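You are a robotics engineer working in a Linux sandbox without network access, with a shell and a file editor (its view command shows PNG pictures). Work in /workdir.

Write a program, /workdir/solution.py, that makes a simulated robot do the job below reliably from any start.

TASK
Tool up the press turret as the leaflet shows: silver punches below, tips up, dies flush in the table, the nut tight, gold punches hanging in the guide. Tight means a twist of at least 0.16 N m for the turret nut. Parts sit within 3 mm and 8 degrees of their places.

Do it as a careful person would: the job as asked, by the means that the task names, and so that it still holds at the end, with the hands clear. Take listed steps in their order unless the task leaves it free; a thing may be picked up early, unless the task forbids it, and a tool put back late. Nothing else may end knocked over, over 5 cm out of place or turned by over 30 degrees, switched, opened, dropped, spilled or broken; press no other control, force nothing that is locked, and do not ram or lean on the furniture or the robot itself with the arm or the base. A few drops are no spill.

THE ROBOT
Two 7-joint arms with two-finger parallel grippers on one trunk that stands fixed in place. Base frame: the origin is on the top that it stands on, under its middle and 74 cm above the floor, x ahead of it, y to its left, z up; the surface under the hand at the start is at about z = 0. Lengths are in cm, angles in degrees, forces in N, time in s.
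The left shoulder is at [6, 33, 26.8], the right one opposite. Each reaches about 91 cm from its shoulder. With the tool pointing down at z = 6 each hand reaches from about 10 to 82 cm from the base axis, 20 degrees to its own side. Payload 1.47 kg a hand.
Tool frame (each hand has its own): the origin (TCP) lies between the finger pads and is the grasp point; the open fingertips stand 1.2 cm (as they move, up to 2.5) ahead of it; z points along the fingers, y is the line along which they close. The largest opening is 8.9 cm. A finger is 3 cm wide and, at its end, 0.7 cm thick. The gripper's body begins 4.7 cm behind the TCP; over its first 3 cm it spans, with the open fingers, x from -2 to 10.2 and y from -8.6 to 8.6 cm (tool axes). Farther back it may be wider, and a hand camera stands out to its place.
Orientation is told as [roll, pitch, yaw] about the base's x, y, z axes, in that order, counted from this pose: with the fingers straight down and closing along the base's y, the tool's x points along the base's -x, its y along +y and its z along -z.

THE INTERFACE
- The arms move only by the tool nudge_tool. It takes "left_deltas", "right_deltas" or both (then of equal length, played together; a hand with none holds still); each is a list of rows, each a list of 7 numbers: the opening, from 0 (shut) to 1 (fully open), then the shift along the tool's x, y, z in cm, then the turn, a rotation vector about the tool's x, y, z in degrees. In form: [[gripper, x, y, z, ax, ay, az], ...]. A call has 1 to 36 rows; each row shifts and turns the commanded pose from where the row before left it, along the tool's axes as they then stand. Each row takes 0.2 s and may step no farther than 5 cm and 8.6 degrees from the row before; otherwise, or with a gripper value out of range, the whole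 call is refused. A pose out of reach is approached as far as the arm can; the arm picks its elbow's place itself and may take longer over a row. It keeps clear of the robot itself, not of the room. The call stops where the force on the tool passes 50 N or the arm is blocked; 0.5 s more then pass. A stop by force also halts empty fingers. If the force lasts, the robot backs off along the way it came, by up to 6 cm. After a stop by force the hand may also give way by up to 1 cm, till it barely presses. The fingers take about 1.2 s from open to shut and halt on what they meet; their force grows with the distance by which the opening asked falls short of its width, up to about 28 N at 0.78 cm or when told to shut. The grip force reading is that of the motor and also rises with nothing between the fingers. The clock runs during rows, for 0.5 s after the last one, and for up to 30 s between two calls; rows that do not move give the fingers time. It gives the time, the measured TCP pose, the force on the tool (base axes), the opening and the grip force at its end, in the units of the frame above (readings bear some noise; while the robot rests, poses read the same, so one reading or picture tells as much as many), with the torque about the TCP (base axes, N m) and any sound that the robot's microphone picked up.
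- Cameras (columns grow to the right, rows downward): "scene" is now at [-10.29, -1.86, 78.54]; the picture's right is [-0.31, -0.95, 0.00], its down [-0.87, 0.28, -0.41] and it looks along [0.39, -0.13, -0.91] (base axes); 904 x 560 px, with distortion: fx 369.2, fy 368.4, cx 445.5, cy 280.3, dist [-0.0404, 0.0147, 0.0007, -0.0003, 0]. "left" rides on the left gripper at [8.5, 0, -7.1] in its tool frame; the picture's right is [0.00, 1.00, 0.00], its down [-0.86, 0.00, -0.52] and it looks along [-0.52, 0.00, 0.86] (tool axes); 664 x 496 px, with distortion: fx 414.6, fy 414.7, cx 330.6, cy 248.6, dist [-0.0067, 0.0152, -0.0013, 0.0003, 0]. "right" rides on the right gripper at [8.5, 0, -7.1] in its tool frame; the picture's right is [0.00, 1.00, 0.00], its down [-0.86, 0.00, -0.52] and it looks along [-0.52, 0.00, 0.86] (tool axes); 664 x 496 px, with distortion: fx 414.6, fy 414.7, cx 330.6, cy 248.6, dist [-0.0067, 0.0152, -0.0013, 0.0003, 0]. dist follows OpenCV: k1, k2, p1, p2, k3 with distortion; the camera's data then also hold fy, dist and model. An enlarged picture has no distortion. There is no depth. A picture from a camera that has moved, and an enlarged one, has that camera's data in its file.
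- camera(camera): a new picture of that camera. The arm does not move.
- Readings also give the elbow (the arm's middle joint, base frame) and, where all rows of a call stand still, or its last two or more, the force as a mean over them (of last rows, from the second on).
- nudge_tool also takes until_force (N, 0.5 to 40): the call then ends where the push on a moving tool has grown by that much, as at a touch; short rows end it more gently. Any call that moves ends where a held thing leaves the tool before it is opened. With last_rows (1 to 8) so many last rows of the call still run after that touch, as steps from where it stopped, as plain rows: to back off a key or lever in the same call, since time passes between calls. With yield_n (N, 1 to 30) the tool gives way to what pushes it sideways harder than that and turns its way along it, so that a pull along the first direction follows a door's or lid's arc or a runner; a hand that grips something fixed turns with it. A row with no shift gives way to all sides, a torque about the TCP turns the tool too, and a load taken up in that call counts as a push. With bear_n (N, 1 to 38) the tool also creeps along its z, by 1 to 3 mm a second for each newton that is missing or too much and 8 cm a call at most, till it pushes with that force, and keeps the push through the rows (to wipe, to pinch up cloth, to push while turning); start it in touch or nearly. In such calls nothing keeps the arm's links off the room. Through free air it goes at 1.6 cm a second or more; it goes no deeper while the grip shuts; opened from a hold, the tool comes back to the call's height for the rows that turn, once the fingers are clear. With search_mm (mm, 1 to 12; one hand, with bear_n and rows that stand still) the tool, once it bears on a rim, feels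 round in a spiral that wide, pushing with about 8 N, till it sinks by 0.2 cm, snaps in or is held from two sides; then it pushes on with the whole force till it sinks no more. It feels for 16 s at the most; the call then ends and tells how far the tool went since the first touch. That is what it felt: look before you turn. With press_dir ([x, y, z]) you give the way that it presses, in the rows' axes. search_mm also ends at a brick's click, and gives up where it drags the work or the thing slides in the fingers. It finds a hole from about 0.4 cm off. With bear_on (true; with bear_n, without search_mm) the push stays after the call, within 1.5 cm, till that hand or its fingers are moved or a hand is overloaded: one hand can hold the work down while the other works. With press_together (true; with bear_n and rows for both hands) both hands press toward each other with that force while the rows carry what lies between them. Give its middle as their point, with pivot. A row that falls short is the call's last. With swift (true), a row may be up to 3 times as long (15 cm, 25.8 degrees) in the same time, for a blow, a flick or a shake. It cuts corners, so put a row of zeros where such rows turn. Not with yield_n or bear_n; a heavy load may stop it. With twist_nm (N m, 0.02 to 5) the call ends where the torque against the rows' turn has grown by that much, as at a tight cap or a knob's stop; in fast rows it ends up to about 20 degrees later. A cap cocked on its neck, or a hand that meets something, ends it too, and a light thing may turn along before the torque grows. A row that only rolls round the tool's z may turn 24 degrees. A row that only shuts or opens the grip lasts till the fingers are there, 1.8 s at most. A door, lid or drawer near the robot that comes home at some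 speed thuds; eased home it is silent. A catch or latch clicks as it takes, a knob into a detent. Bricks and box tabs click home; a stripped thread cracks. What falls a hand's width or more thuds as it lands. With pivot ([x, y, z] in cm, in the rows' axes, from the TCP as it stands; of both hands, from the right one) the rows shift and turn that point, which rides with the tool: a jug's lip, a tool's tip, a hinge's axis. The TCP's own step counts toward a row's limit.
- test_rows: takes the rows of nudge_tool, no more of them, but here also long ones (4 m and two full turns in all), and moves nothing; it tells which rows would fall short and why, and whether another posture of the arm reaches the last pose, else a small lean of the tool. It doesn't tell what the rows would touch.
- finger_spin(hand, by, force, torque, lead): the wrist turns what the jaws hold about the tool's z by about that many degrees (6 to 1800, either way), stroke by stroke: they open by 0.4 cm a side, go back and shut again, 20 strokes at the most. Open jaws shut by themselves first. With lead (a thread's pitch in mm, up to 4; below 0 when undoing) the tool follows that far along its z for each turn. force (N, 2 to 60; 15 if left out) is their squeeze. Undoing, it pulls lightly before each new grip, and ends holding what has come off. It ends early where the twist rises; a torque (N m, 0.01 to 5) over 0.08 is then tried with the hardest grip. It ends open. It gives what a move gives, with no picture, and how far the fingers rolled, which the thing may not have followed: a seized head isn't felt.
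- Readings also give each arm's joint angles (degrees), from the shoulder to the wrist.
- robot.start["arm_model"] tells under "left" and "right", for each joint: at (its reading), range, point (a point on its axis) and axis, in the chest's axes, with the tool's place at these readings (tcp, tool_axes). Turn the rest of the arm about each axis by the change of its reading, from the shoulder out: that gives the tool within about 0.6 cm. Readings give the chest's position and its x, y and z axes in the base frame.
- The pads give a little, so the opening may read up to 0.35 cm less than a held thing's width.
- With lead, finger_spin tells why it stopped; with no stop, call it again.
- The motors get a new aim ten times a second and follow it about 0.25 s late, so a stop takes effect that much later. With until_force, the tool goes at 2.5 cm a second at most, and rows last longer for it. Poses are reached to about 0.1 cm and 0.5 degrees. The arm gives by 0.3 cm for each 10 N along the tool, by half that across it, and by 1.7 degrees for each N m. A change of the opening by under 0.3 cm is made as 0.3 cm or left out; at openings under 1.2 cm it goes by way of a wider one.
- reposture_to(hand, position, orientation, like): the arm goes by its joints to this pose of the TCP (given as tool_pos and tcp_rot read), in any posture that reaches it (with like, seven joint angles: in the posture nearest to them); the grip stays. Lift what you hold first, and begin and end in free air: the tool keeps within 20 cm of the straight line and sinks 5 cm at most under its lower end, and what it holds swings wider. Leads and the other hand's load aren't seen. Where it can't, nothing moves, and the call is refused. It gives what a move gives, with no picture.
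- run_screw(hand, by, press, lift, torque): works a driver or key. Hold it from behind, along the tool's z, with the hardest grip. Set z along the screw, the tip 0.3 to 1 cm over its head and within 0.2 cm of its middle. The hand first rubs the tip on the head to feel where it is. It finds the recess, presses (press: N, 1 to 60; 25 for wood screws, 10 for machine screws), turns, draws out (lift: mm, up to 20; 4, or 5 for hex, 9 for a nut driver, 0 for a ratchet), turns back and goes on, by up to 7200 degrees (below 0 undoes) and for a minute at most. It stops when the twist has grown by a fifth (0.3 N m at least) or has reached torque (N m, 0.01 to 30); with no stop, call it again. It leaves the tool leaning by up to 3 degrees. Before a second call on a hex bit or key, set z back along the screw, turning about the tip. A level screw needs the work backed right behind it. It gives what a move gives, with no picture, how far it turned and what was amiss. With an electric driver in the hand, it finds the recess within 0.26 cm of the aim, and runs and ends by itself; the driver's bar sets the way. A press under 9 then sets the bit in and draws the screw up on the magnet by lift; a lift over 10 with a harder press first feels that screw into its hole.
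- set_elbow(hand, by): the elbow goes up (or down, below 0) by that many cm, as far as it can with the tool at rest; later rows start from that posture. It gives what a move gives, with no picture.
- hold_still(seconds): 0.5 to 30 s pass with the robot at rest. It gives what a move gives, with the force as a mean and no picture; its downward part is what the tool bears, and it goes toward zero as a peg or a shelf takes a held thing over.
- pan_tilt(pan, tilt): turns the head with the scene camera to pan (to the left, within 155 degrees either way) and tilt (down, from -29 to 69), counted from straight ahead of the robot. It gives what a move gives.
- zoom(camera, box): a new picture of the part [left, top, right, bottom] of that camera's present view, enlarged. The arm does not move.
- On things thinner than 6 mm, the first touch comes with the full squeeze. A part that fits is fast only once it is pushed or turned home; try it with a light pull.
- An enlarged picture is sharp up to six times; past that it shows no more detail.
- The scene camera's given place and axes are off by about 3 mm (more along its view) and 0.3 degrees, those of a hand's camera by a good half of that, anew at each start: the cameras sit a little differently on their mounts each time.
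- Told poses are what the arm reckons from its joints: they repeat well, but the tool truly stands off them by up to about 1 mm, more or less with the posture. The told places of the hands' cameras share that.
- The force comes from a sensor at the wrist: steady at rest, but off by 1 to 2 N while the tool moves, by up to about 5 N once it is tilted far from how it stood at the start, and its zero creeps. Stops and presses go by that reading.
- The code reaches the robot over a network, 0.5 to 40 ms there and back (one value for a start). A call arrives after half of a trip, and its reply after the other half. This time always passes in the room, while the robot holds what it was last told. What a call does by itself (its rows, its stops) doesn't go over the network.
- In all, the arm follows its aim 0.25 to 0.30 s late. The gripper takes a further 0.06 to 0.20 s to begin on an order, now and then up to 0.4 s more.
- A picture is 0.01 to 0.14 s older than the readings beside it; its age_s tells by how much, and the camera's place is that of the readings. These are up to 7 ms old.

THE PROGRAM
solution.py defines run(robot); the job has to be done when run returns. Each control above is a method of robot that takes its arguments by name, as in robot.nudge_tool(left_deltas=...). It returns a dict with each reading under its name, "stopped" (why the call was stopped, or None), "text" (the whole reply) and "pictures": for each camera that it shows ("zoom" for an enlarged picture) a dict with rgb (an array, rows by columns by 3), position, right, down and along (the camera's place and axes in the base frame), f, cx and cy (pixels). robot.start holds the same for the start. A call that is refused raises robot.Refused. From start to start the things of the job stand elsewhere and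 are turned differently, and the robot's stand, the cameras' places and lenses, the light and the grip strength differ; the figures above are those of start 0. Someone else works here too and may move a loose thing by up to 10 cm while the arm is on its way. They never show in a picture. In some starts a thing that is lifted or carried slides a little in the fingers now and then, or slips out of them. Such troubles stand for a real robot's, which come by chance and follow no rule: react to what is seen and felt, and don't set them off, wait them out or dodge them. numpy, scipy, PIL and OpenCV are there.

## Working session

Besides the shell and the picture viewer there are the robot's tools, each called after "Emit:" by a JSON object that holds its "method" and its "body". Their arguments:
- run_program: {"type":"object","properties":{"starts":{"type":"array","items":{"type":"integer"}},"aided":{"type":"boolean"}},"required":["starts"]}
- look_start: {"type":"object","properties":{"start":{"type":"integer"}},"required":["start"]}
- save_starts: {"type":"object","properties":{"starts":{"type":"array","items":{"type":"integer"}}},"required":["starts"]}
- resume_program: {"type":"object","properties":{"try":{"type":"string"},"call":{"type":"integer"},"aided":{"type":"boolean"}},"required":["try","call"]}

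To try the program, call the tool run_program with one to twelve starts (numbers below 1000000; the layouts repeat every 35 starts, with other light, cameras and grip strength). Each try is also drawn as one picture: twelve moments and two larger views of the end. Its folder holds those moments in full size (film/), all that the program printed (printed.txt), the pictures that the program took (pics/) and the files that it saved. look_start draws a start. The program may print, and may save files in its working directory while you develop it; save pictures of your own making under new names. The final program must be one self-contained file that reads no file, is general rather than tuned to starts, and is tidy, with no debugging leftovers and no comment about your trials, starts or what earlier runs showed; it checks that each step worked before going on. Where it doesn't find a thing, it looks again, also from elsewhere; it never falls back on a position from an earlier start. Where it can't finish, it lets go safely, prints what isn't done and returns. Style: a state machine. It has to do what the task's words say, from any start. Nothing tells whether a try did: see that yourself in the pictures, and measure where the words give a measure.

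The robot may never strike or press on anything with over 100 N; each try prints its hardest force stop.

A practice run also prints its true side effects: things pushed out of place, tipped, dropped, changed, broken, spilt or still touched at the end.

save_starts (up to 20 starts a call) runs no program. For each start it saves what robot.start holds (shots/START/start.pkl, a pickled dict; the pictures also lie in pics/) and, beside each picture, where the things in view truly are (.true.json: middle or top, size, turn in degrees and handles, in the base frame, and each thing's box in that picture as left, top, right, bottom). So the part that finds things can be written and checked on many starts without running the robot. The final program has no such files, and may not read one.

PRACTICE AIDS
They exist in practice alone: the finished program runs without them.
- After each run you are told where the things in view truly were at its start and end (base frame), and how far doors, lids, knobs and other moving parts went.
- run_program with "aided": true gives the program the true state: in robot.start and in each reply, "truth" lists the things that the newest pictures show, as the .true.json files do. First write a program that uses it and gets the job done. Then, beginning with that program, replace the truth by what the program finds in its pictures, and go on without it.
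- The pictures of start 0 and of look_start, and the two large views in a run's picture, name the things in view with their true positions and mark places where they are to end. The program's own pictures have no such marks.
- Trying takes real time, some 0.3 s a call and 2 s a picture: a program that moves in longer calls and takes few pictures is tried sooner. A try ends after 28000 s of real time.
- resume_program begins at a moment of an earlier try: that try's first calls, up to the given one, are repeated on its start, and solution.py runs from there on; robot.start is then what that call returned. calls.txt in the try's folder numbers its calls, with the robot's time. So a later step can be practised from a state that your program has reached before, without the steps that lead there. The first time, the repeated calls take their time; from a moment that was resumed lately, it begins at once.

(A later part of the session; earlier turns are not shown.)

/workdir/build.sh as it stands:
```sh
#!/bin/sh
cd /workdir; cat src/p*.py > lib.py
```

```bash
cd /workdir && mkdir -p bak/src_12 && cp src/* bak/src_12/ && ./build.sh && wc -l lib.py src/* && sed -n 1,420p lib.py
```

```text
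  2047 lib.py
    17 src/p0_head.py
    78 src/p1_geom.py
   162 src/p2_shapes.py
   248 src/p3_vision.py
   100 src/p4_arm.py
   111 src/p5_room.py
   189 src/p6_hand.py
   132 src/p7_rig.py
   311 src/p8_find.py
   291 src/p9_plan.py
   408 src/pa_job.py
  4094 total
"""Tool up the press turret as its leaflet shows.

Lengths are in cm and angles in degrees; a pose is a 4 x 4 matrix.  A part's frame has its origin in the middle of
the face that it stands on in the finished turret, and its z axis up.
"""
import collections
import contextlib
import copy
import functools
import itertools
import math
from dataclasses import dataclass, field

import cv2
import numpy as np
from scipy.spatial.transform import Rotation

# ---------------------------------------------------------------------------------------------------------------------
# Poses
# ---------------------------------------------------------------------------------------------------------------------

X, Y, Z = np.eye(3)


def unit(v):
    return v / max(np.linalg.norm(v), 1e-12)


def shift(x, y=None, z=None):
    pose = np.eye(4)
    pose[:3, 3] = x if y is None else (x, y, z)
    return pose


def raised(pose, by):
    return shift(0, 0, by) @ pose


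def turn(axis, degrees=1.0):
    """The turn about the origin by the rotation vector axis * degrees."""
    pose = np.eye(4)
    pose[:3, :3] = cv2.Rodrigues(np.radians(degrees) * np.asarray(axis, float))[0]
    return pose


def turn_of(pose):
    return Rotation.from_matrix(pose[:3, :3]).as_rotvec(degrees=True)


def inverse(pose):
    return np.linalg.inv(pose)


def place(pose, points):
    return np.asarray(points) @ pose[:3, :3].T + pose[:3, 3]


def placed(pose, origin):
    """The pose with the same axes and another origin."""
    return shift(np.asarray(origin) - pose[:3, 3]) @ pose


def heading(direction):
    return math.degrees(math.atan2(direction[1], direction[0]))


def towards(degrees):
    return np.array([math.cos(math.radians(degrees)), math.sin(math.radians(degrees)), 0.0])


def wrap(degrees, period=360.0):
    return (degrees + period / 2) % period - period / 2


def angle_between(a, b):
    return math.degrees(math.atan2(np.linalg.norm(np.cross(a, b)), np.dot(a, b)))


def lean(pose):
    return angle_between(pose[:3, 2], Z)


def aligned(pose, axis):
    """The pose turned about its origin, by the shortest way, till its z lies along the axis."""
    swing = turn(unit(np.cross(pose[:3, 2], axis)), angle_between(pose[:3, 2], axis))
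    return placed(swing @ pose, pose[:3, 3])


def flat_distance(a, b):
    return float(np.hypot(a[0] - b[0], a[1] - b[1]))


DOWN = turn(Y, 180)                                     # the tool's axes with the fingers straight down


# ---------------------------------------------------------------------------------------------------------------------
# The parts and the fixtures, as solids whose edges can be drawn into a picture
# ---------------------------------------------------------------------------------------------------------------------

STATIONS = [3.73 * towards(72 * k) for k in range(5)]


def circle(x, y, radius, z, spacing):
    a = np.linspace(0, 2 * np.pi, max(10, int(2 * np.pi * radius / spacing)), endpoint=False)
    return (np.c_[x + radius * np.cos(a), y + radius * np.sin(a), np.full(len(a), z)],
            np.c_[-np.sin(a), np.cos(a), np.zeros(len(a))])


def line(start, end, spacing):
    step = np.subtract(end, start)
    count = max(1, round(np.linalg.norm(step) / spacing))
    return start + np.outer((np.arange(count) + 0.5) / count, step), np.tile(unit(step), (count, 1))


def polygon(corners):
    corners = np.array(corners, float)
    return list(zip(corners, np.roll(corners, -1, axis=0)))


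def pentagon(apothem, z):
    return polygon([apothem / math.cos(math.pi / 5) * towards(36 + 72 * k) + z * Z for k in range(5)])


def centred(*rims):
    return [(0, 0, radius, z) for radius, z in rims]


def at_stations(*rims):
    return [(x, y, radius, z) for x, y, _ in STATIONS for radius, z in rims]


@dataclass(eq=False)
class Shape:
    """A turned solid with the outline [(radius, height)], sharp rims [(x, y, radius, height)] and straight edges."""
    name: str
    outline: list
    rims: list = field(default_factory=list)
    lines: list = field(default_factory=list)
    spacing: float = 0.12                               # between the points that stand for its edges
    round: bool = True                                  # it looks the same however it is turned about its axis

    def __post_init__(self):
        self.radii, self.heights = np.array(self.outline, float).T
        self.heights = self.heights + 1e-5 * np.arange(len(self.heights))
        self.length, self.radius = self.heights[-1], self.radii.max()
        self.drawings = {}

    def skin(self):
        """Points all over the solid."""
        corners = np.array([(0, self.heights[0]), *self.outline, (0, self.length)])
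        spacing = 0.45 if self.radius < 5.7 else 1.5
        profile = [corners[1:-1]] + [line(a, b, spacing)[0] for a, b in zip(corners, corners[1:])]
        return np.vstack([circle(0, 0, radius, z, max(spacing, radius / 6))[0] for radius, z in np.vstack(profile)])

    def gap(self, points):
        """How far the points, given in the solid's frame, are outside it."""
        radius, z = np.hypot(points[..., :1], points[..., 1:2]), points[..., 2:]
        outward = np.maximum(radius - np.maximum(self.radii[:-1], self.radii[1:]), 0)
        return np.hypot(outward, np.maximum(np.maximum(self.heights[:-1] - z, z - self.heights[1:]), 0)).min(axis=-1)

    def lowest(self, pose):
        """The height of the solid's lowest point."""
        along = pose[2, 2]
        return pose[2, 3] + np.min(self.heights * along - self.radii * math.sqrt(max(0.0, 1 - along * along)))

    def drawing(self, spacing):
        if spacing not in self.drawings:
            curves = [circle(*rim, spacing) for rim in self.rims] + [line(*ends, spacing) for ends in self.lines]
            self.drawings[spacing] = [np.vstack(part) for part in zip(*curves)]
        return self.drawings[spacing]

    def edges(self, eye, spacing):
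        """Points and tangents of the edges that are seen from the eye, all in the solid's frame."""
        curves = [self.drawing(spacing)]
        distance, bearing = math.hypot(eye[0], eye[1]), math.atan2(eye[1], eye[0])
        for (r0, z0), (r1, z1) in zip(self.outline, self.outline[1:]):
            if z1 - z0 < 0.25 or not self.round and max(r0, r1) < 1.5:
                continue
            cosine = (r0 + (r1 - r0) / (z1 - z0) * (eye[2] - z0)) / max(distance, 1e-6)
            if abs(cosine) < 0.9:
                for a in (bearing - math.acos(cosine), bearing + math.acos(cosine)):
                    out = np.array([math.cos(a), math.sin(a), 0.0])
                    curves.append(line(r0 * out + z0 * Z, r1 * out + z1 * Z, spacing * 0.5))
        points, tangents = (np.vstack(part) for part in zip(*curves))
        sight = eye - points
        sight /= np.linalg.norm(sight, axis=1, keepdims=True)
        ray = points[:, None] + sight[:, None] * np.geomspace(0.2, 1.3 * self.length + self.radius, 20)[:, None]
        wall = np.interp(ray[..., 2], self.heights, self.radii, left=0, right=0)
        inside = (np.hypot(ray[..., 0], ray[..., 1]) < wall - 0.02) & (np.abs(ray[..., 2] - points[:, None, 2]) > 0.16)
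        seen = ~inside.any(axis=1) & (np.abs(np.sum(sight * tangents, axis=1)) < 0.93)
        return points[seen], tangents[seen]


class Sheet(Shape):
    """A flat thing, known by its border."""

    def __init__(self, name, corners, rims=(), filled=False):
        reach = np.linalg.norm(corners, axis=1).max()
        super().__init__(name, [(reach, 0), (reach, np.max(corners, axis=0)[2])], list(rims), polygon(corners), 0.5, False)
        if filled:
            sides = line(corners[0], corners[3], 1.0)[0], line(corners[1], corners[2], 1.0)[0]
            self.skin = np.vstack([line(a, b, 1.0)[0] for a, b in zip(*sides)])
        else:
            self.skin = np.vstack([line(a, b, 0.4)[0] for a, b in self.lines])

    def edges(self, eye, spacing):
        return self.drawing(spacing)


@functools.lru_cache(maxsize=None)
def upper_part(shape, height):
    """What is to be seen of a turned solid that is sunk into a hole up to this height."""
    outline = [(np.interp(height, shape.heights, shape.radii), height)] + [(r, z) for r, z in shape.outline if z > height]
    return Shape(shape.name, outline, [rim for rim in shape.rims if rim[3] >= height])


def upended(shape, name):
    top = shape.outline[-1][1]
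    return Shape(name, [(r, top - z) for r, z in reversed(shape.outline)],
                 [(x, y, r, top - z) for x, y, r, z in shape.rims])


LOWER = Shape("lower punch",
              [(0.85, 0), (0.95, 0.1), (0.95, 0.9), (0.85, 1.0), (0.55, 1.0), (0.55, 1.3), (0.7, 1.45), (0.7, 4.75),
               (0.4, 5.25), (0.4, 6.72), (0.32, 6.8)],
              centred((0.85, 0), (0.95, 0.1), (0.95, 0.9), (0.85, 1.0), (0.7, 1.45), (0.33, 6.8)))
UPPER = upended(LOWER, "upper punch")
DIE = Shape("die", [(1.12, 0), (1.2, 0.08), (1.2, 1.72), (1.12, 1.8)],
            centred((0.43, 0.12), (1.12, 0), (1.2, 0.08), (1.2, 1.72), (1.12, 1.8), (0.56, 1.8), (0.43, 1.68)))
NUT = Shape("nut", [(1.1, 0), (1.1, 0.4), (1.48, 0.4), (1.6, 0.52), (1.6, 1.68), (1.48, 1.8)],
            centred((0.62, 0), (1.1, 0), (1.1, 0.4), (1.59, 0.52), (1.59, 1.68), (1.48, 1.8), (0.62, 1.8)), spacing=0.15)
HUB = Shape("hub", [(5.6, 0), (5.6, 0.98), (5.2, 0.98), (5.2, 3.78), (1.7, 3.78), (1.7, 5.8), (1.2, 5.8), (1.2, 15.6),
                    (0.6, 16.4), (0.6, 18.6)],
            centred((5.6, 0.98), (5.2, 3.78)) + at_stations((1.09, 3.78), (0.99, 3.68)), spacing=0.25, round=False)
TABLE = Shape("die table", [(5.2, 0), (5.2, 2.87), (5.11, 3.0), (1.65, 3.0), (1.65, 7.06), (1.56, 7.2)],
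              centred((5.2, 2.87), (5.11, 3.0), (1.65, 7.06), (1.56, 7.2)) + at_stations((1.33, 3.0), (1.24, 2.87)),
              pentagon(1.04, 7.2), spacing=0.25, round=False)
GUIDE = Shape("punch guide", [(5.2, 0), (5.2, 1.87), (5.11, 2.0), (1.65, 2.0), (1.65, 3.46), (1.56, 3.6)],
              centred((5.2, 1.87), (5.11, 2.0), (1.65, 3.46), (1.56, 3.6)) + at_stations((0.82, 2.0), (0.73, 1.87)),
              pentagon(1.04, 3.6), spacing=0.25, round=False)
DISC_TOPS = {HUB: 4.0, TABLE: 3.0, GUIDE: 2.0}

MAT_HALF, MAT_TOP = np.array([13.0, 34.0]), 0.8
RING = Shape("ring", [(1.27, 0), (1.27, 0.8)], centred((1.27, 0.78), (1.0, 0.8)))
TUBE = Shape("tube", [(1.05, 0), (1.05, 3.6)], centred((1.05, 3.6), (0.78, 3.6)))
HOLDERS = [(shape, shift(-1.2, side * (10.5 + 5 * k), 0)) for shape, side in ((RING, 1), (TUBE, -1)) for k in range(5)]
MAT = Sheet("mat", [(*(MAT_HALF * signs), 0) for signs in ((1, 1), (-1, 1), (-1, -1), (1, -1))],
            [(*at[:2, 3], radius, z) for shape, at in HOLDERS for _, _, radius, z in shape.rims])
LEAFLET = Sheet("leaflet", [(0, 21, 0.3), (0, -21, 0.3), (15.1, -21, 26.4), (15.1, 21, 26.4)], filled=True)
LEAFLET.skin = np.vstack([LEAFLET.skin, *(line((0, y, 0.3), (19.3, y, 0.3), 0.8)[0] for y in (-21, 21))])       # with its foot
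PEDESTAL = Shape("pedestal", [(6.4, 0), (6.4, 18), (10, 20), (10, 33)])
MAST = Shape("mast", [(5.8, 0), (5.8, 70)])
HEAP = Shape("heap of cloth", [(0, 0), (0, 13)])
HEAP.skin = line((0, 0, 0), (0, 0, 13), 1.3)[0]


# ---------------------------------------------------------------------------------------------------------------------
# Pictures, and the fitting of shapes to their edges
# ---------------------------------------------------------------------------------------------------------------------

CHANCE, VOTE = 0.5, 160
NARROW = (0.12, 0.08, 0.05, 0.03, 0.02, 0.02)           # how far off a fit looks for edges, round by round
WIDE = (0.25, 0.18, *NARROW)


def sample(image, uv):
    """The image's values at an array of pixels (rows by columns by 2); zero outside it."""
    uv = np.ascontiguousarray(uv, np.float32)
    return np.concatenate([cv2.remap(image, uv[row:row + 30000], None, cv2.INTER_LINEAR) for row in range(0, len(uv), 30000)])


def warmth(colours, against=2):
    """How far red outweighs blue, or the other given channel."""
    red, other = (colours[..., channel].astype(np.float32) + 12 for channel in (0, against))
    return (red - other) / (red + other)


class Camera:
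    """One camera.  `fix` corrects its mount, and `offset` the place that its arm reckons with."""

    def __init__(self, name, picture):
        self.name = name
        self.size = np.array(picture["rgb"].shape[1::-1])
        self.f, self.centre = picture["f"], np.array([picture["cx"], picture["cy"]])
        self.fix, self.offset = np.eye(4), np.zeros(3)


def told_pose(picture):
    pose = shift(picture["position"])
    u, _, vt = np.linalg.svd(np.array([picture["right"], picture["down"], picture["along"]]).T)
    pose[:3, :3] = u @ vt
    return pose


class View:
    """An enlarged picture and its edges.  Edge directions are kept as doubled angles, so that they have no sign."""

    def __init__(self, camera, picture, eye=None, boxes=()):
        self.camera, self.rgb, self.told = camera, picture["rgb"], told_pose(picture)
        self.f, self.centre = picture["f"], np.array([picture["cx"], picture["cy"]])
        self.size = np.array(self.rgb.shape[1::-1])
        smooth = cv2.GaussianBlur(np.sqrt(self.rgb.astype(np.float32) + 12) * 24, (0, 0), 1.1)
        gx, gy = (cv2.Sobel(smooth, cv2.CV_32F, dx, 1 - dx, scale=0.125) for dx in (1, 0))
        doubled = cv2.GaussianBlur(np.dstack([(gx * gx - gy * gy).mean(axis=2), 2 * (gx * gy).mean(axis=2)]), (0, 0), 0.9)
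        self.steepness = np.sqrt(np.hypot(doubled[..., 0], doubled[..., 1])) + 1e-6
        self.direction = doubled / self.steepness[..., None] ** 2
        self.faint = max(0.7, 2.5 * float(np.percentile(self.steepness[::4, ::4], 35)))
        self.depth = self._depth_of(eye, boxes)
        self.fields = {}

    @property
    def pose(self):
        return shift(self.camera.offset) @ self.told @ self.camera.fix

    def _depth_of(self, eye, boxes):
        """A coarse depth picture of boxes [(low corner, high corner)] in the way, in whose frame the camera's pose is `eye`."""
        u, v = np.meshgrid(np.arange(0, self.size[0], 4), np.arange(0, self.size[1], 4))
        rays = np.dstack([(u - self.centre[0]) / self.f, (v - self.centre[1]) / self.f, np.ones(u.shape)])
        depth = np.full(u.shape, 1e3, np.float32)
        for low, high in boxes:
            slopes = rays @ eye[:3, :3].T + 1e-9
            a, b = (low - eye[:3, 3]) / slopes, (high - eye[:3, 3]) / slopes
            near, far = np.minimum(a, b).max(axis=2), np.maximum(a, b).min(axis=2)
            depth = np.where((near < far) & (near > 0), np.minimum(depth, near), depth).astype(np.float32)
        return depth

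    def pixels(self, points):
        local = place(inverse(self.pose), points)
        depth = np.maximum(local[..., 2], 0.1)
        return self.f * local[..., :2] / depth[..., None] + self.centre, depth

    def shows(self, uv, depth):
        inside = np.all((uv > 4) & (uv < self.size - 5), axis=-1)
        cell = np.clip(uv / 4 + 0.5, 0, np.array(self.depth.shape[::-1]) - 1).astype(int)
        return inside & (depth < self.depth[cell[..., 1], cell[..., 0]] + 0.1)

    def strength(self, steepness):
        return steepness ** 4 / (steepness ** 4 + self.faint ** 4)

    def thinned(self):
        half = 0.5 * np.arctan2(self.direction[..., 1], self.direction[..., 0])
        across = np.dstack([np.cos(half), np.sin(half)])
        uv = np.dstack(np.meshgrid(np.arange(self.size[0]), np.arange(self.size[1])))
        crest = (self.steepness >= sample(self.steepness, uv + across)) & (self.steepness > sample(self.steepness, uv - across))
        return self.direction * (crest * self.strength(self.steepness))[..., None]

    def field(self, blur):
        """For each of 12 directions, one below the other: how far an edge within `blur` pixels outdoes the others there.

        It is kept in bytes, in which a full vote counts VOTE.
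        """
        reach = max(1, round(blur))
        if reach not in self.fields:
            disc = cv2.getStructuringElement(cv2.MORPH_ELLIPSE, (2 * reach + 1,) * 2)
            strength = np.hypot(self.thinned[..., 0], self.thinned[..., 1])
            near = np.array([cv2.dilate(np.clip((self.thinned @ towards(30 * k)[:2].astype(np.float32) - 0.5 * strength) / 0.4,
                                                0, strength), disc) for k in range(12)])
            votes = cv2.GaussianBlur(np.vstack(near - CHANCE * near.mean(axis=0)), (0, 0), 0.4 * reach)
            self.fields = {reach: np.round((votes + CHANCE) * VOTE).astype(np.uint8)}
        return self.fields[reach]

    def looks(self):
        """For each pixel of a picture of the floor: how rich in edges its surroundings are, and their warmest and coldest hue."""
        scale = self.f / self.pose[2, 3]
        plain = np.hypot(self.thinned[..., 0], self.thinned[..., 1]) * np.clip(self.steepness / self.faint / 2 - 1, 0, 1)
        hue = warmth(cv2.GaussianBlur(self.rgb, (0, 0), 0.08 * scale))
        return np.dstack([cv2.GaussianBlur(plain, (0, 0), scale) * scale, cv2.dilate(hue, np.ones((int(scale),) * 2)),
                          cv2.erode(hue, np.ones((int(0.55 * scale),) * 2))]).astype(np.float32)

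    def drawn(self, shape, pose, spacing):
        """The shape's edges as seen from here: points (base frame), their pixels, depths and normals in the picture."""
        points, tangents = shape.edges(place(inverse(pose), self.pose[:3, 3]), spacing)
        points = place(pose, points)
        uv, depth = self.pixels(points)
        along = self.pixels(points + 0.01 * tangents @ pose[:3, :3].T)[0] - uv
        normals = along[:, ::-1] * (1, -1) / (np.linalg.norm(along, axis=1, keepdims=True) + 1e-12)
        return points, uv, depth, normals

    def nearest_edges(self, uv, normals, reach):
        """For each pixel, the offset along its normal of the likeliest edge within reach, and how sure that is."""
        count = int(min(24, math.ceil(2.5 * reach + 1)))
        step = (2.5 * reach + 1) / count
        offsets = step * np.arange(-count, count + 1)
        probes = uv[:, None] + normals[:, None] * offsets[:, None]
        steep = sample(self.steepness, probes)
        parallel = np.einsum("nkc,nc->nk", sample(self.direction, probes), doubled_angle(normals))
        before, here, after = steep[:, :-2], steep[:, 1:-1], steep[:, 2:]
        sure = ((here >= before) & (here > after)) * self.strength(here) * np.clip((parallel[:, 1:-1] - 0.5) / 0.35, 0, 1)
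        crest = offsets[1:-1] + step * np.clip(0.5 * (before - after) / np.minimum(before - 2 * here + after, -1e-6), -1, 1)
        sure = sure * np.exp(-0.5 * (crest / reach) ** 2)
        best = np.arange(len(uv)), sure.argmax(axis=1)
        return crest[best], sure[best]


def doubled_angle(normals):
    return np.c_[normals[:, 0] ** 2 - normals[:, 1] ** 2, 2 * normals[:, 0] * normals[:, 1]]


def sweep(shape, pose, offsets, views, blur, patch=1e3):
    """How well the shape, moved from the pose by each of the offsets, lies on the edges of the views (0 to 1).

    It is drawn anew for each square patch of offsets.  Views from one place count as one, and the poorest place is left
    out, as something may stand in its way.
    """
    places, patches = {}, np.round(offsets[:, :2] / patch) @ (1000, 1)
    for view in views:
        uv, depth = view.pixels(place(pose, shape.length / 2 * Z) + offsets)
        margin = 0.6 * max(shape.length, 2 * shape.radius) * view.f / depth[:, None]
        in_view = np.flatnonzero(np.all((uv > -margin) & (uv < view.size + margin), axis=1) & (depth > 3))
        to_camera = inverse(view.pose)
        for number in np.unique(patches[in_view]):
            near = in_view[patches[in_view] == number]
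            middle = offsets[near].mean(axis=0)
            points, _, _, normals = view.drawn(shape, shift(middle) @ pose, max(shape.spacing, min(0.6, 3 * blur)))
            if not len(points):
                continue
            local = (place(to_camera, points) + ((offsets[near] - middle) @ to_camera[:3, :3].T)[:, None]).astype(np.float32)
```

```bash
cd /workdir && cat src/pa_job.py
```

```text
# ---------------------------------------------------------------------------------------------------------------------
# The job, as a state machine: each state is a method that returns the next one
# ---------------------------------------------------------------------------------------------------------------------

MOST_SETBACKS = 36
SEATED = 0.3                                            # a part counts as seated up to this far over its seat
THREAD_PITCH, THREAD_LENGTH = 1.75, 1.3                 # mm, cm
TIGHT = 0.26                                            # N m, with a reserve over the 0.16 that are asked for


class Job:
    def __init__(self, robot):
        self.robot, self.rig = robot, Rig(robot)
        self.room, self.planner = self.rig.room, Planner(self.rig)
        self.plans = []                                 # (picking, tilts to set the part down with, or None to seat it)
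        self.picking = self.tilts = None
        self.held = None                                # the part in the hand, with its pose in the tool's frame
        self.seat = self.goal = None                    # its seat in the receiver's frame, and as the hand's camera sees it
        self.calibrated, self.confirmed = [], None
        self.nut_tight = False
        self.shaken = False                             # whether things may have moved since they were last looked at
        self.surveys = self.setbacks = self.tries = 0

    @property
    def hand(self):
        return self.rig.working

    @property
    def kind(self):
        return KINDS[self.picking.thing.shape]

    @property
    def due(self):
        """The kind of part whose turn it is."""
        return KINDS.get(next(iter(self.to_fit()), None))

    def to_fit(self):
        """How many parts of each shape are not in the turret yet, in the leaflet's order."""
        return collections.Counter({kind.shape: len(kind.spots) for kind in LEAFLET_ORDER}) - collections.Counter(
            thing.shape for thing in self.room.fitted)

    def step(self, state):
        try:
            return state()
        except (Setback, self.robot.Refused, ValueError, cv2.error) as setback:
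            print(f"{state.__name__}: {setback}")
            self.setbacks, self.shaken = self.setbacks + 1, True
            if state == self.give_up:
                return self.report
            return self.recover if self.setbacks <= MOST_SETBACKS else self.give_up

    # ----- getting to know the room

    def prepare(self):
        self.rig.unfold()
        find_fixtures(self.rig, (0, -15, 15)[int(self.setbacks) % 3])
        return self.calibrate

    def calibrate(self):
        for hand in self.rig.hands[::-1]:
            if hand not in self.calibrated:
                calibrate(self.rig, hand, not self.calibrated)
                self.calibrated.append(hand)
        return self.search

    def search(self):
        """Finds all loose parts anew; where some stay unseen, it looks on the turret and from other places."""
        room = self.room
        known, room.loose = room.loose, []
        for _ in range(2):
            self.surveys += 1
            views = survey(self.rig, self.surveys - 1)
            if follow_turret(self.rig, views, room.top_disc()) and self.due:
                room.fitted = [thing for thing in room.fitted if thing.shape is not self.due.shape]
                self.search_turret()
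            missing = spot_parts(self.rig, views, self.to_fit(), known)
            if self.picking and self.due and self.due.shape in missing:
                if self.due.shape in DISC_TOPS:
                    follow_turret(self.rig, views, Thing(self.due.shape, raised(room.hub.pose, self.due.seat)))
                self.search_turret()
            if len(room.loose) >= sum(self.to_fit().values()):
                break
        self.shaken = False
        return self.choose

    def look_round_turret(self, kind, point, radius):
        views = self.rig.look_round(point, radius, slope=24)
        if kind.spots is STATIONS:
            register(self.planner.receiver(kind), [[view] for view in views])
        return views

    def search_turret(self):
        """A part that has left the fingers may have fallen into a seat or onto the turret."""
        kind, room = self.due, self.room
        point = placed(room.hub.pose, (*room.hub.pose[:2, 3], room.floor(room.hub.middle)))[:3, 3]
        views = self.look_round_turret(kind, point + 2 * Z, 8.0)
        count = len(room.fitted) + len(room.loose)
        for spot in self.planner.free_spots(kind):
            thing, height = over_seat(kind, self.planner.receiver(kind).pose @ shift(spot + kind.seat * Z), views)
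            if thing and not any(overlap(thing, other) for other in room.loose):
                (room.fitted if height < SEATED and kind.shape is not NUT else room.loose).append(thing)
        if len(room.fitted) + len(room.loose) == count:
            room.loose += filter(None, [part_near(room, views, point, 6.0, [kind.shape])])

    # ----- taking a part

    def choose(self):
        if self.shaken:
            return self.search
        if self.due is None:
            return self.inspect
        shape = self.due.shape
        things = [thing for thing in self.room.loose if thing.shape is shape]
        if not things:
            raise Setback(f"no {shape.name} is to be seen")
        if shape is NUT and flat_distance(things[0].middle, self.room.hub.middle) < 0.5:
            return self.regrip_nut
        self.plans = self.planner.plans(things)
        if not self.plans:
            for hand in self.rig.hands:
                hand.barred.clear()
            self.room.doubted += [thing.middle for thing in things]
            raise Setback(f"there is no room to take a {shape.name}")
        return self.approach

    def approach(self):
        for self.picking, self.tilts in self.plans:
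            hand = self.picking.hand
            self.rig.use(hand)
            hand.opening = self.picking.opening
            with contextlib.suppress(NoWay):
                self.rig.travel(hand, self.picking.hover(), onward=[self.picking.tool])
                return self.sight
        self.setbacks += 0.25
        return self.choose if self.setbacks <= MOST_SETBACKS else self.give_up

    def sight(self):
        """Makes sure that the part is still there, and corrects the aim."""
        picking, thing, room = self.picking, self.picking.thing, self.room
        views = [self.hand.look(surroundings(thing.shape, thing.pose, 1.2))]
        prior, slack = thing.pose, (0.05, 0.05, 0.05, 1, 1, 2)
        height = room.height_over_floor(thing.shape, aligned(prior, Z))
        if lean(prior) < 3 and abs(height) < 0.3:
            prior, slack = raised(aligned(prior, Z), -height), (0.1, 0.1, 0.01, 0.1, 0.1, 2)
        poses = [prior @ turn(Z, spin) for spin in ([0] if thing.shape.round else range(-36, 36, 6))]
        seen = best_fit(thing.shape, poses, grid(0.6, 0.6, 0.06), 0.06, views, slack, starts=2)
        if seen.score > 0.33 and np.linalg.norm(turn_of(inverse(prior) @ seen.pose)) < 9:
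            picking.tool, thing.pose = seen.pose @ inverse(thing.pose) @ picking.tool, seen.pose
        elif thing is not self.confirmed:
            self.hand.rise()
            room.loose.remove(thing)
            self.confirmed = examine(self.rig, thing.middle, [thing.shape])
            if self.confirmed is None:
                raise Setback(f"the {thing.shape.name} is no longer where it was")
            room.loose.append(self.confirmed)
            return self.choose
        return self.take

    def bad_picking(self, complaint):
        self.hand.barred.append(self.picking.tool)
        self.room.doubted.append(self.picking.thing.middle)
        return Setback(complaint)

    def take(self):
        picking, hand, name = self.picking, self.hand, self.kind.shape.name
        hand.move(shift(-0.6 * way_in(picking.tool)) @ picking.hover(), pace=1.0, rest=0)
        if hand.feel(picking.tool, 6, pace=0.5):
            raise self.bad_picking(f"the fingers met something on their way to the {name}")
        hand.settle(picking.tool, 0.1)
        hand.grip(picking.width - 1.2 if picking.width > 4 else 0)
        if not hand.holds(picking.width, picking.least):
            hand.grip(picking.opening)
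            raise self.bad_picking(f"the fingers missed the {name}")
        self.room.loose.remove(picking.thing)
        pose = inverse(hand.pose) @ picking.tool @ inverse(picking.grip)
        self.held, self.tries = Thing(self.kind.shape, pose if by_the_ends(picking.grip) else between_fingers(pose)), 0
        hand.move(raised(hand.pose, 1.5), pace=0.6, rest=0)
        return self.carry if self.tilts is None else self.set_aside

    # ----- seating it

    def carry(self):
        kind, hand, grip = self.kind, self.hand, inverse(self.held.pose)
        for spot in self.planner.free_spots(kind):
            for _, _, tool, self.seat in self.planner.seatings(kind, spot, grip, hand)[:3]:
                with contextlib.suppress(NoWay):
                    self.rig.travel(hand, raised(tool, kind.entry - kind.drop(grip) + HOVER), self.held, onward=[tool])
                    return self.line_up
        return self.set_aside

    def line_up(self):
        """Sees the part and its receiver in one picture, so that the arm's errors do not count."""
        kind, hand, held, receiver = self.kind, self.hand, self.held, self.planner.receiver(self.kind)
        self.tries += 1
        if self.tries > 5:
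            raise Setback(f"the {kind.shape.name} does not go in")
        if not hand.holds(kind.width):
            raise Setback(f"the {kind.shape.name} has left its place between the fingers")
        mouth = place(receiver.pose @ self.seat, kind.entry * Z) + 2.5 * np.vstack([np.eye(3), -np.eye(3)])
        views = [hand.look(np.vstack([surroundings(held.shape, hand.pose @ held.pose, 1.2), mouth]))]
        before, seen = held.pose, in_fingers(held, hand, views)
        if seen.score < 0.25:
            raise Setback(f"the {kind.shape.name} is not to be made out in the fingers")
        held.pose = inverse(hand.pose) @ seen.pose
        if np.linalg.norm(place(held.pose, held.shape.skin) - place(before, held.shape.skin), axis=1).max() > 0.45 * self.tries:
            return self.carry
        self.goal = receiver.pose @ self.seat
        if kind.spots is STATIONS:
            seen = fit(receiver.shape, receiver.pose, views, (0.08, 0.08, 0.02, 0.05, 0.05, 0.5), reaches=WIDE)
            if seen.score < 0.15 or seen.score < 0.35 and displacement(receiver.pose, seen.pose) > 0.3:
                raise Setback(f"the {receiver.shape.name} is not where it was")
            self.goal = seen.pose @ self.seat
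        return self.insert

    def over_goal(self, height):
        """The tool's pose with the held part this high over its seat."""
        return raised(self.goal, height) @ inverse(self.held.pose)

    def height(self):
        return (self.hand.pose @ self.held.pose)[2, 3] - self.goal[2, 3]

    def insert(self):
        """Comes down in stages, each of which makes up for what the joints' friction has left of the one before."""
        kind, hand = self.kind, self.hand
        drop = kind.drop(inverse(self.held.pose))
        far_enough = THREAD_LENGTH + 0.3 if kind.shape is NUT else max(drop + 0.25, 0.7)
        for height in (1.0, 0.6, 0.3):
            hand.move(self.over_goal(kind.entry + height), pace=0.5)
        if kind.entry < 3 or not hand.feel(self.over_goal(drop + 0.8), 14, pace=0.4):
            hand.feel(self.over_goal(drop or -0.1), 6 if kind.shape is NUT else 12, pace=0.15)
        if self.height() > far_enough and hand.holds(kind.width) and self.tries > 2:
            hand.play(hand.still(4), bear_n=12, search_mm=3, press_dir=(-hand.pose[2, :3]).tolist())
        if not hand.holds(kind.width):
            raise Setback(f"the {kind.shape.name} has slipped from the fingers")
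        if self.height() > far_enough:
            hand.move(raised(hand.pose, kind.entry + HOVER - self.height()), pace=0.8)
            return self.line_up
        return self.tighten if kind.shape is NUT else self.release

    def tighten(self):
        hand, start = self.hand, self.hand.pose[2, 3]
        self.held = None
        for _ in range(8):
            hand.note(self.robot.finger_spin(hand=hand.side, by=900, lead=THREAD_PITCH, torque=TIGHT))
            if hand.stopped or start - hand.pose[2, 3] > THREAD_LENGTH + 0.1:
                break
        self.nut_tight = "twist" in (hand.stopped or "")
        return self.release

    def regrip_nut(self):
        """Goes on with a nut that is on its stud.  One that has jammed short of its seat is first undone by a turn."""
        nut = next(thing for thing in self.room.loose if thing.shape is NUT)
        hand, kind = self.picking.hand, self.kind
        seatings = self.planner.seatings(kind, MIDDLE[0], self.picking.grip, hand)
        if not seatings:
            raise Setback("the hand does not get to the nut on its stud")
        _, _, tool, self.seat = seatings[0]
        self.goal = self.room.hub.pose @ self.seat
        height = nut.pose[2, 3] - self.goal[2, 3]
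        tool = raised(tool, height)
        self.rig.use(hand)
        hand.opening = kind.width + 2
        self.rig.travel(hand, raised(tool, 4), onward=[tool])
        if hand.feel(tool, 6):
            raise Setback("the fingers met something on their way to the nut")
        hand.settle(tool, 0.05)
        hand.grip(0)
        self.room.loose.remove(nut)
        if self.nut_tight and height > SEATED:
            hand.note(self.robot.finger_spin(hand=hand.side, by=-360, lead=-THREAD_PITCH, torque=2 * TIGHT))
        return self.tighten

    def let_go(self):
        hand = self.hand
        hand.grip(min(hand.width, self.picking.width) + RELEASE_GAP)
        self.held = None
        hand.move(shift(2.5 * way_in(hand.pose)) @ hand.pose, raised(hand.pose, 6), pace=1.2)

    def release(self):
        self.let_go()
        self.tries = 0
        return self.check

    def check(self):
        """Sees whether the part has gone home."""
        kind, seat = self.kind, self.planner.receiver(self.kind).pose @ self.seat
        thing, height = over_seat(kind, self.goal, [self.hand.look(surroundings(kind.shape, self.goal, 1.2))])
        if thing is None or height > SEATED:
            self.hand.rise()
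            views = self.look_round_turret(kind, Thing(kind.shape, seat).middle, kind.shape.radius + 4)
            thing, height = over_seat(kind, seat, views)
        if thing and height <= SEATED and (self.nut_tight or kind.shape is not NUT):
            self.room.fitted.append(Thing(kind.shape, seat @ turn(Z, turn_of(inverse(seat) @ thing.pose)[2])))
            self.planner.used.clear()
            return self.choose
        if thing and kind.shape is DIE and self.tries < 2:
            return self.press
        raise Setback(f"the {kind.shape.name} is not home")

    def press(self):
        """Pushes a die that has stuck on its way down flush, with the shut fingers."""
        hand, kind = self.picking.hand, self.kind
        tool = raised(self.goal @ self.picking.grip, kind.drop(self.picking.grip) - 0.15)
        self.tries += 1
        self.rig.use(hand)
        hand.opening = 0
        self.rig.travel(hand, raised(tool, 3))
        hand.feel(tool, 25, pace=0.15)
        hand.opening = kind.width + RELEASE_GAP
        hand.move(raised(tool, 6), pace=1.2, rest=3)
        return self.check

    # ----- putting it down, to take it better

    def set_aside(self):
        kind, hand, held, planner = self.kind, self.hand, self.held, self.planner
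        seen = in_fingers(held, hand, [hand.look(surroundings(held.shape, hand.pose @ held.pose, 2.5))],
                          1.2 if hand.holds(kind.width) else 3.6)
        if seen.score > 0.35:
            held.pose = inverse(hand.pose) @ seen.pose
        self.setbacks += 0.25
        finders = [planner.stagings] * (kind is self.due) + [planner.settings]
        choices = [self.tilts] * bool(self.tilts) + [tilts for tilts in kind.rests() if tilts != self.tilts]
        for tool, pose in itertools.chain(*(itertools.islice(find(kind, inverse(held.pose), hand, tilts), 5)
                                            for find in finders for tilts in choices)):
            with contextlib.suppress(NoWay):
                self.rig.travel(hand, raised(tool, 2.0 if seen.score > 0.35 else 5.0), held, onward=[tool])
                hand.feel(raised(tool, -0.6), 4, pace=0.12)
                self.let_go()
                hand.rise()
                planner.used.append(Thing(kind.shape, pose).middle)
                found = examine(self.rig, planner.used[-1], [kind.shape])
                if found is None:
                    raise Setback(f"the {kind.shape.name} did not stay where it was put")
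                self.room.loose.append(found)
                return self.choose if self.setbacks <= MOST_SETBACKS else self.give_up
        self.put_down()
        raise Setback(f"there was no good place for the {kind.shape.name}")

    def put_down(self):
        """Lowers the held part onto a free place just as it is held."""
        hand = self.hand
        for spot in self.planner.free_places()[:8]:
            with contextlib.suppress(NoWay):
                middle = place(hand.pose, self.held.middle)
                self.rig.travel(hand, shift(spot + 9 * Z - middle) @ hand.pose, self.held)
                break
        hand.feel(raised(hand.pose, -hand.pose[2, 3]), 5)
        self.let_go()

    # ----- troubles, and the end

    def still_held(self):
        """Whether the part is between the fingers at all, once these have come to rest."""
        if self.held:
            self.hand.grip(self.hand.opening)
            if not self.hand.holds(FULL_OPENING, 0.5):
                self.held = None
        return self.held is not None

    def recover(self):
        """Gets the hand free and empty, and then looks at everything anew."""
        hand = self.hand
        if len(self.calibrated) < 2:
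            self.rig.working = None
            return self.prepare
        if self.still_held():
            pose, hub = hand.pose @ self.held.pose, self.room.hub
            under = HUB.length + MAT_TOP if flat_distance(pose[:3, 3], hub.middle) < 2 else self.room.floor(pose[:3, 3])
            hand.feel(raised(hand.pose, max(0.5, under + 2 - self.held.shape.lowest(pose))), 20, pace=0.5)
        if self.still_held():
            self.tilts = None
            return self.set_aside
        if hand:
            hand.opening = max(hand.width, hand.opening)
            hand.rise()
        return self.search

    def inspect(self):
        """With the hands clear of it, the turret has to show the parts on its top in their seats."""
        self.hand.rise()
        views = self.look_round_turret(KINDS[UPPER], self.planner.receiver(KINDS[UPPER]).middle, 7.0)
        for fitted in [thing for thing in self.room.fitted if thing.shape is UPPER]:
            thing, height = over_seat(KINDS[UPPER], fitted.pose, views)
            if thing is None or height > SEATED:
                self.room.fitted.remove(fitted)
                raise Setback("an upper punch is not home")
        self.rig.use(None)
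        return self.report

    def give_up(self):
        if self.still_held():
            self.put_down()
        if self.hand:
            self.hand.rise()
        self.rig.use(None)
        return self.report

    def report(self):
        left = ", ".join(f"{count} x {shape.name}" for shape, count in self.to_fit().items())
        print(f"Not done: {left} not fitted." if left else "The turret is tooled up.")


def run(robot):
    job = Job(robot)
    state = job.prepare
    while state:
        state = job.step(state)
```

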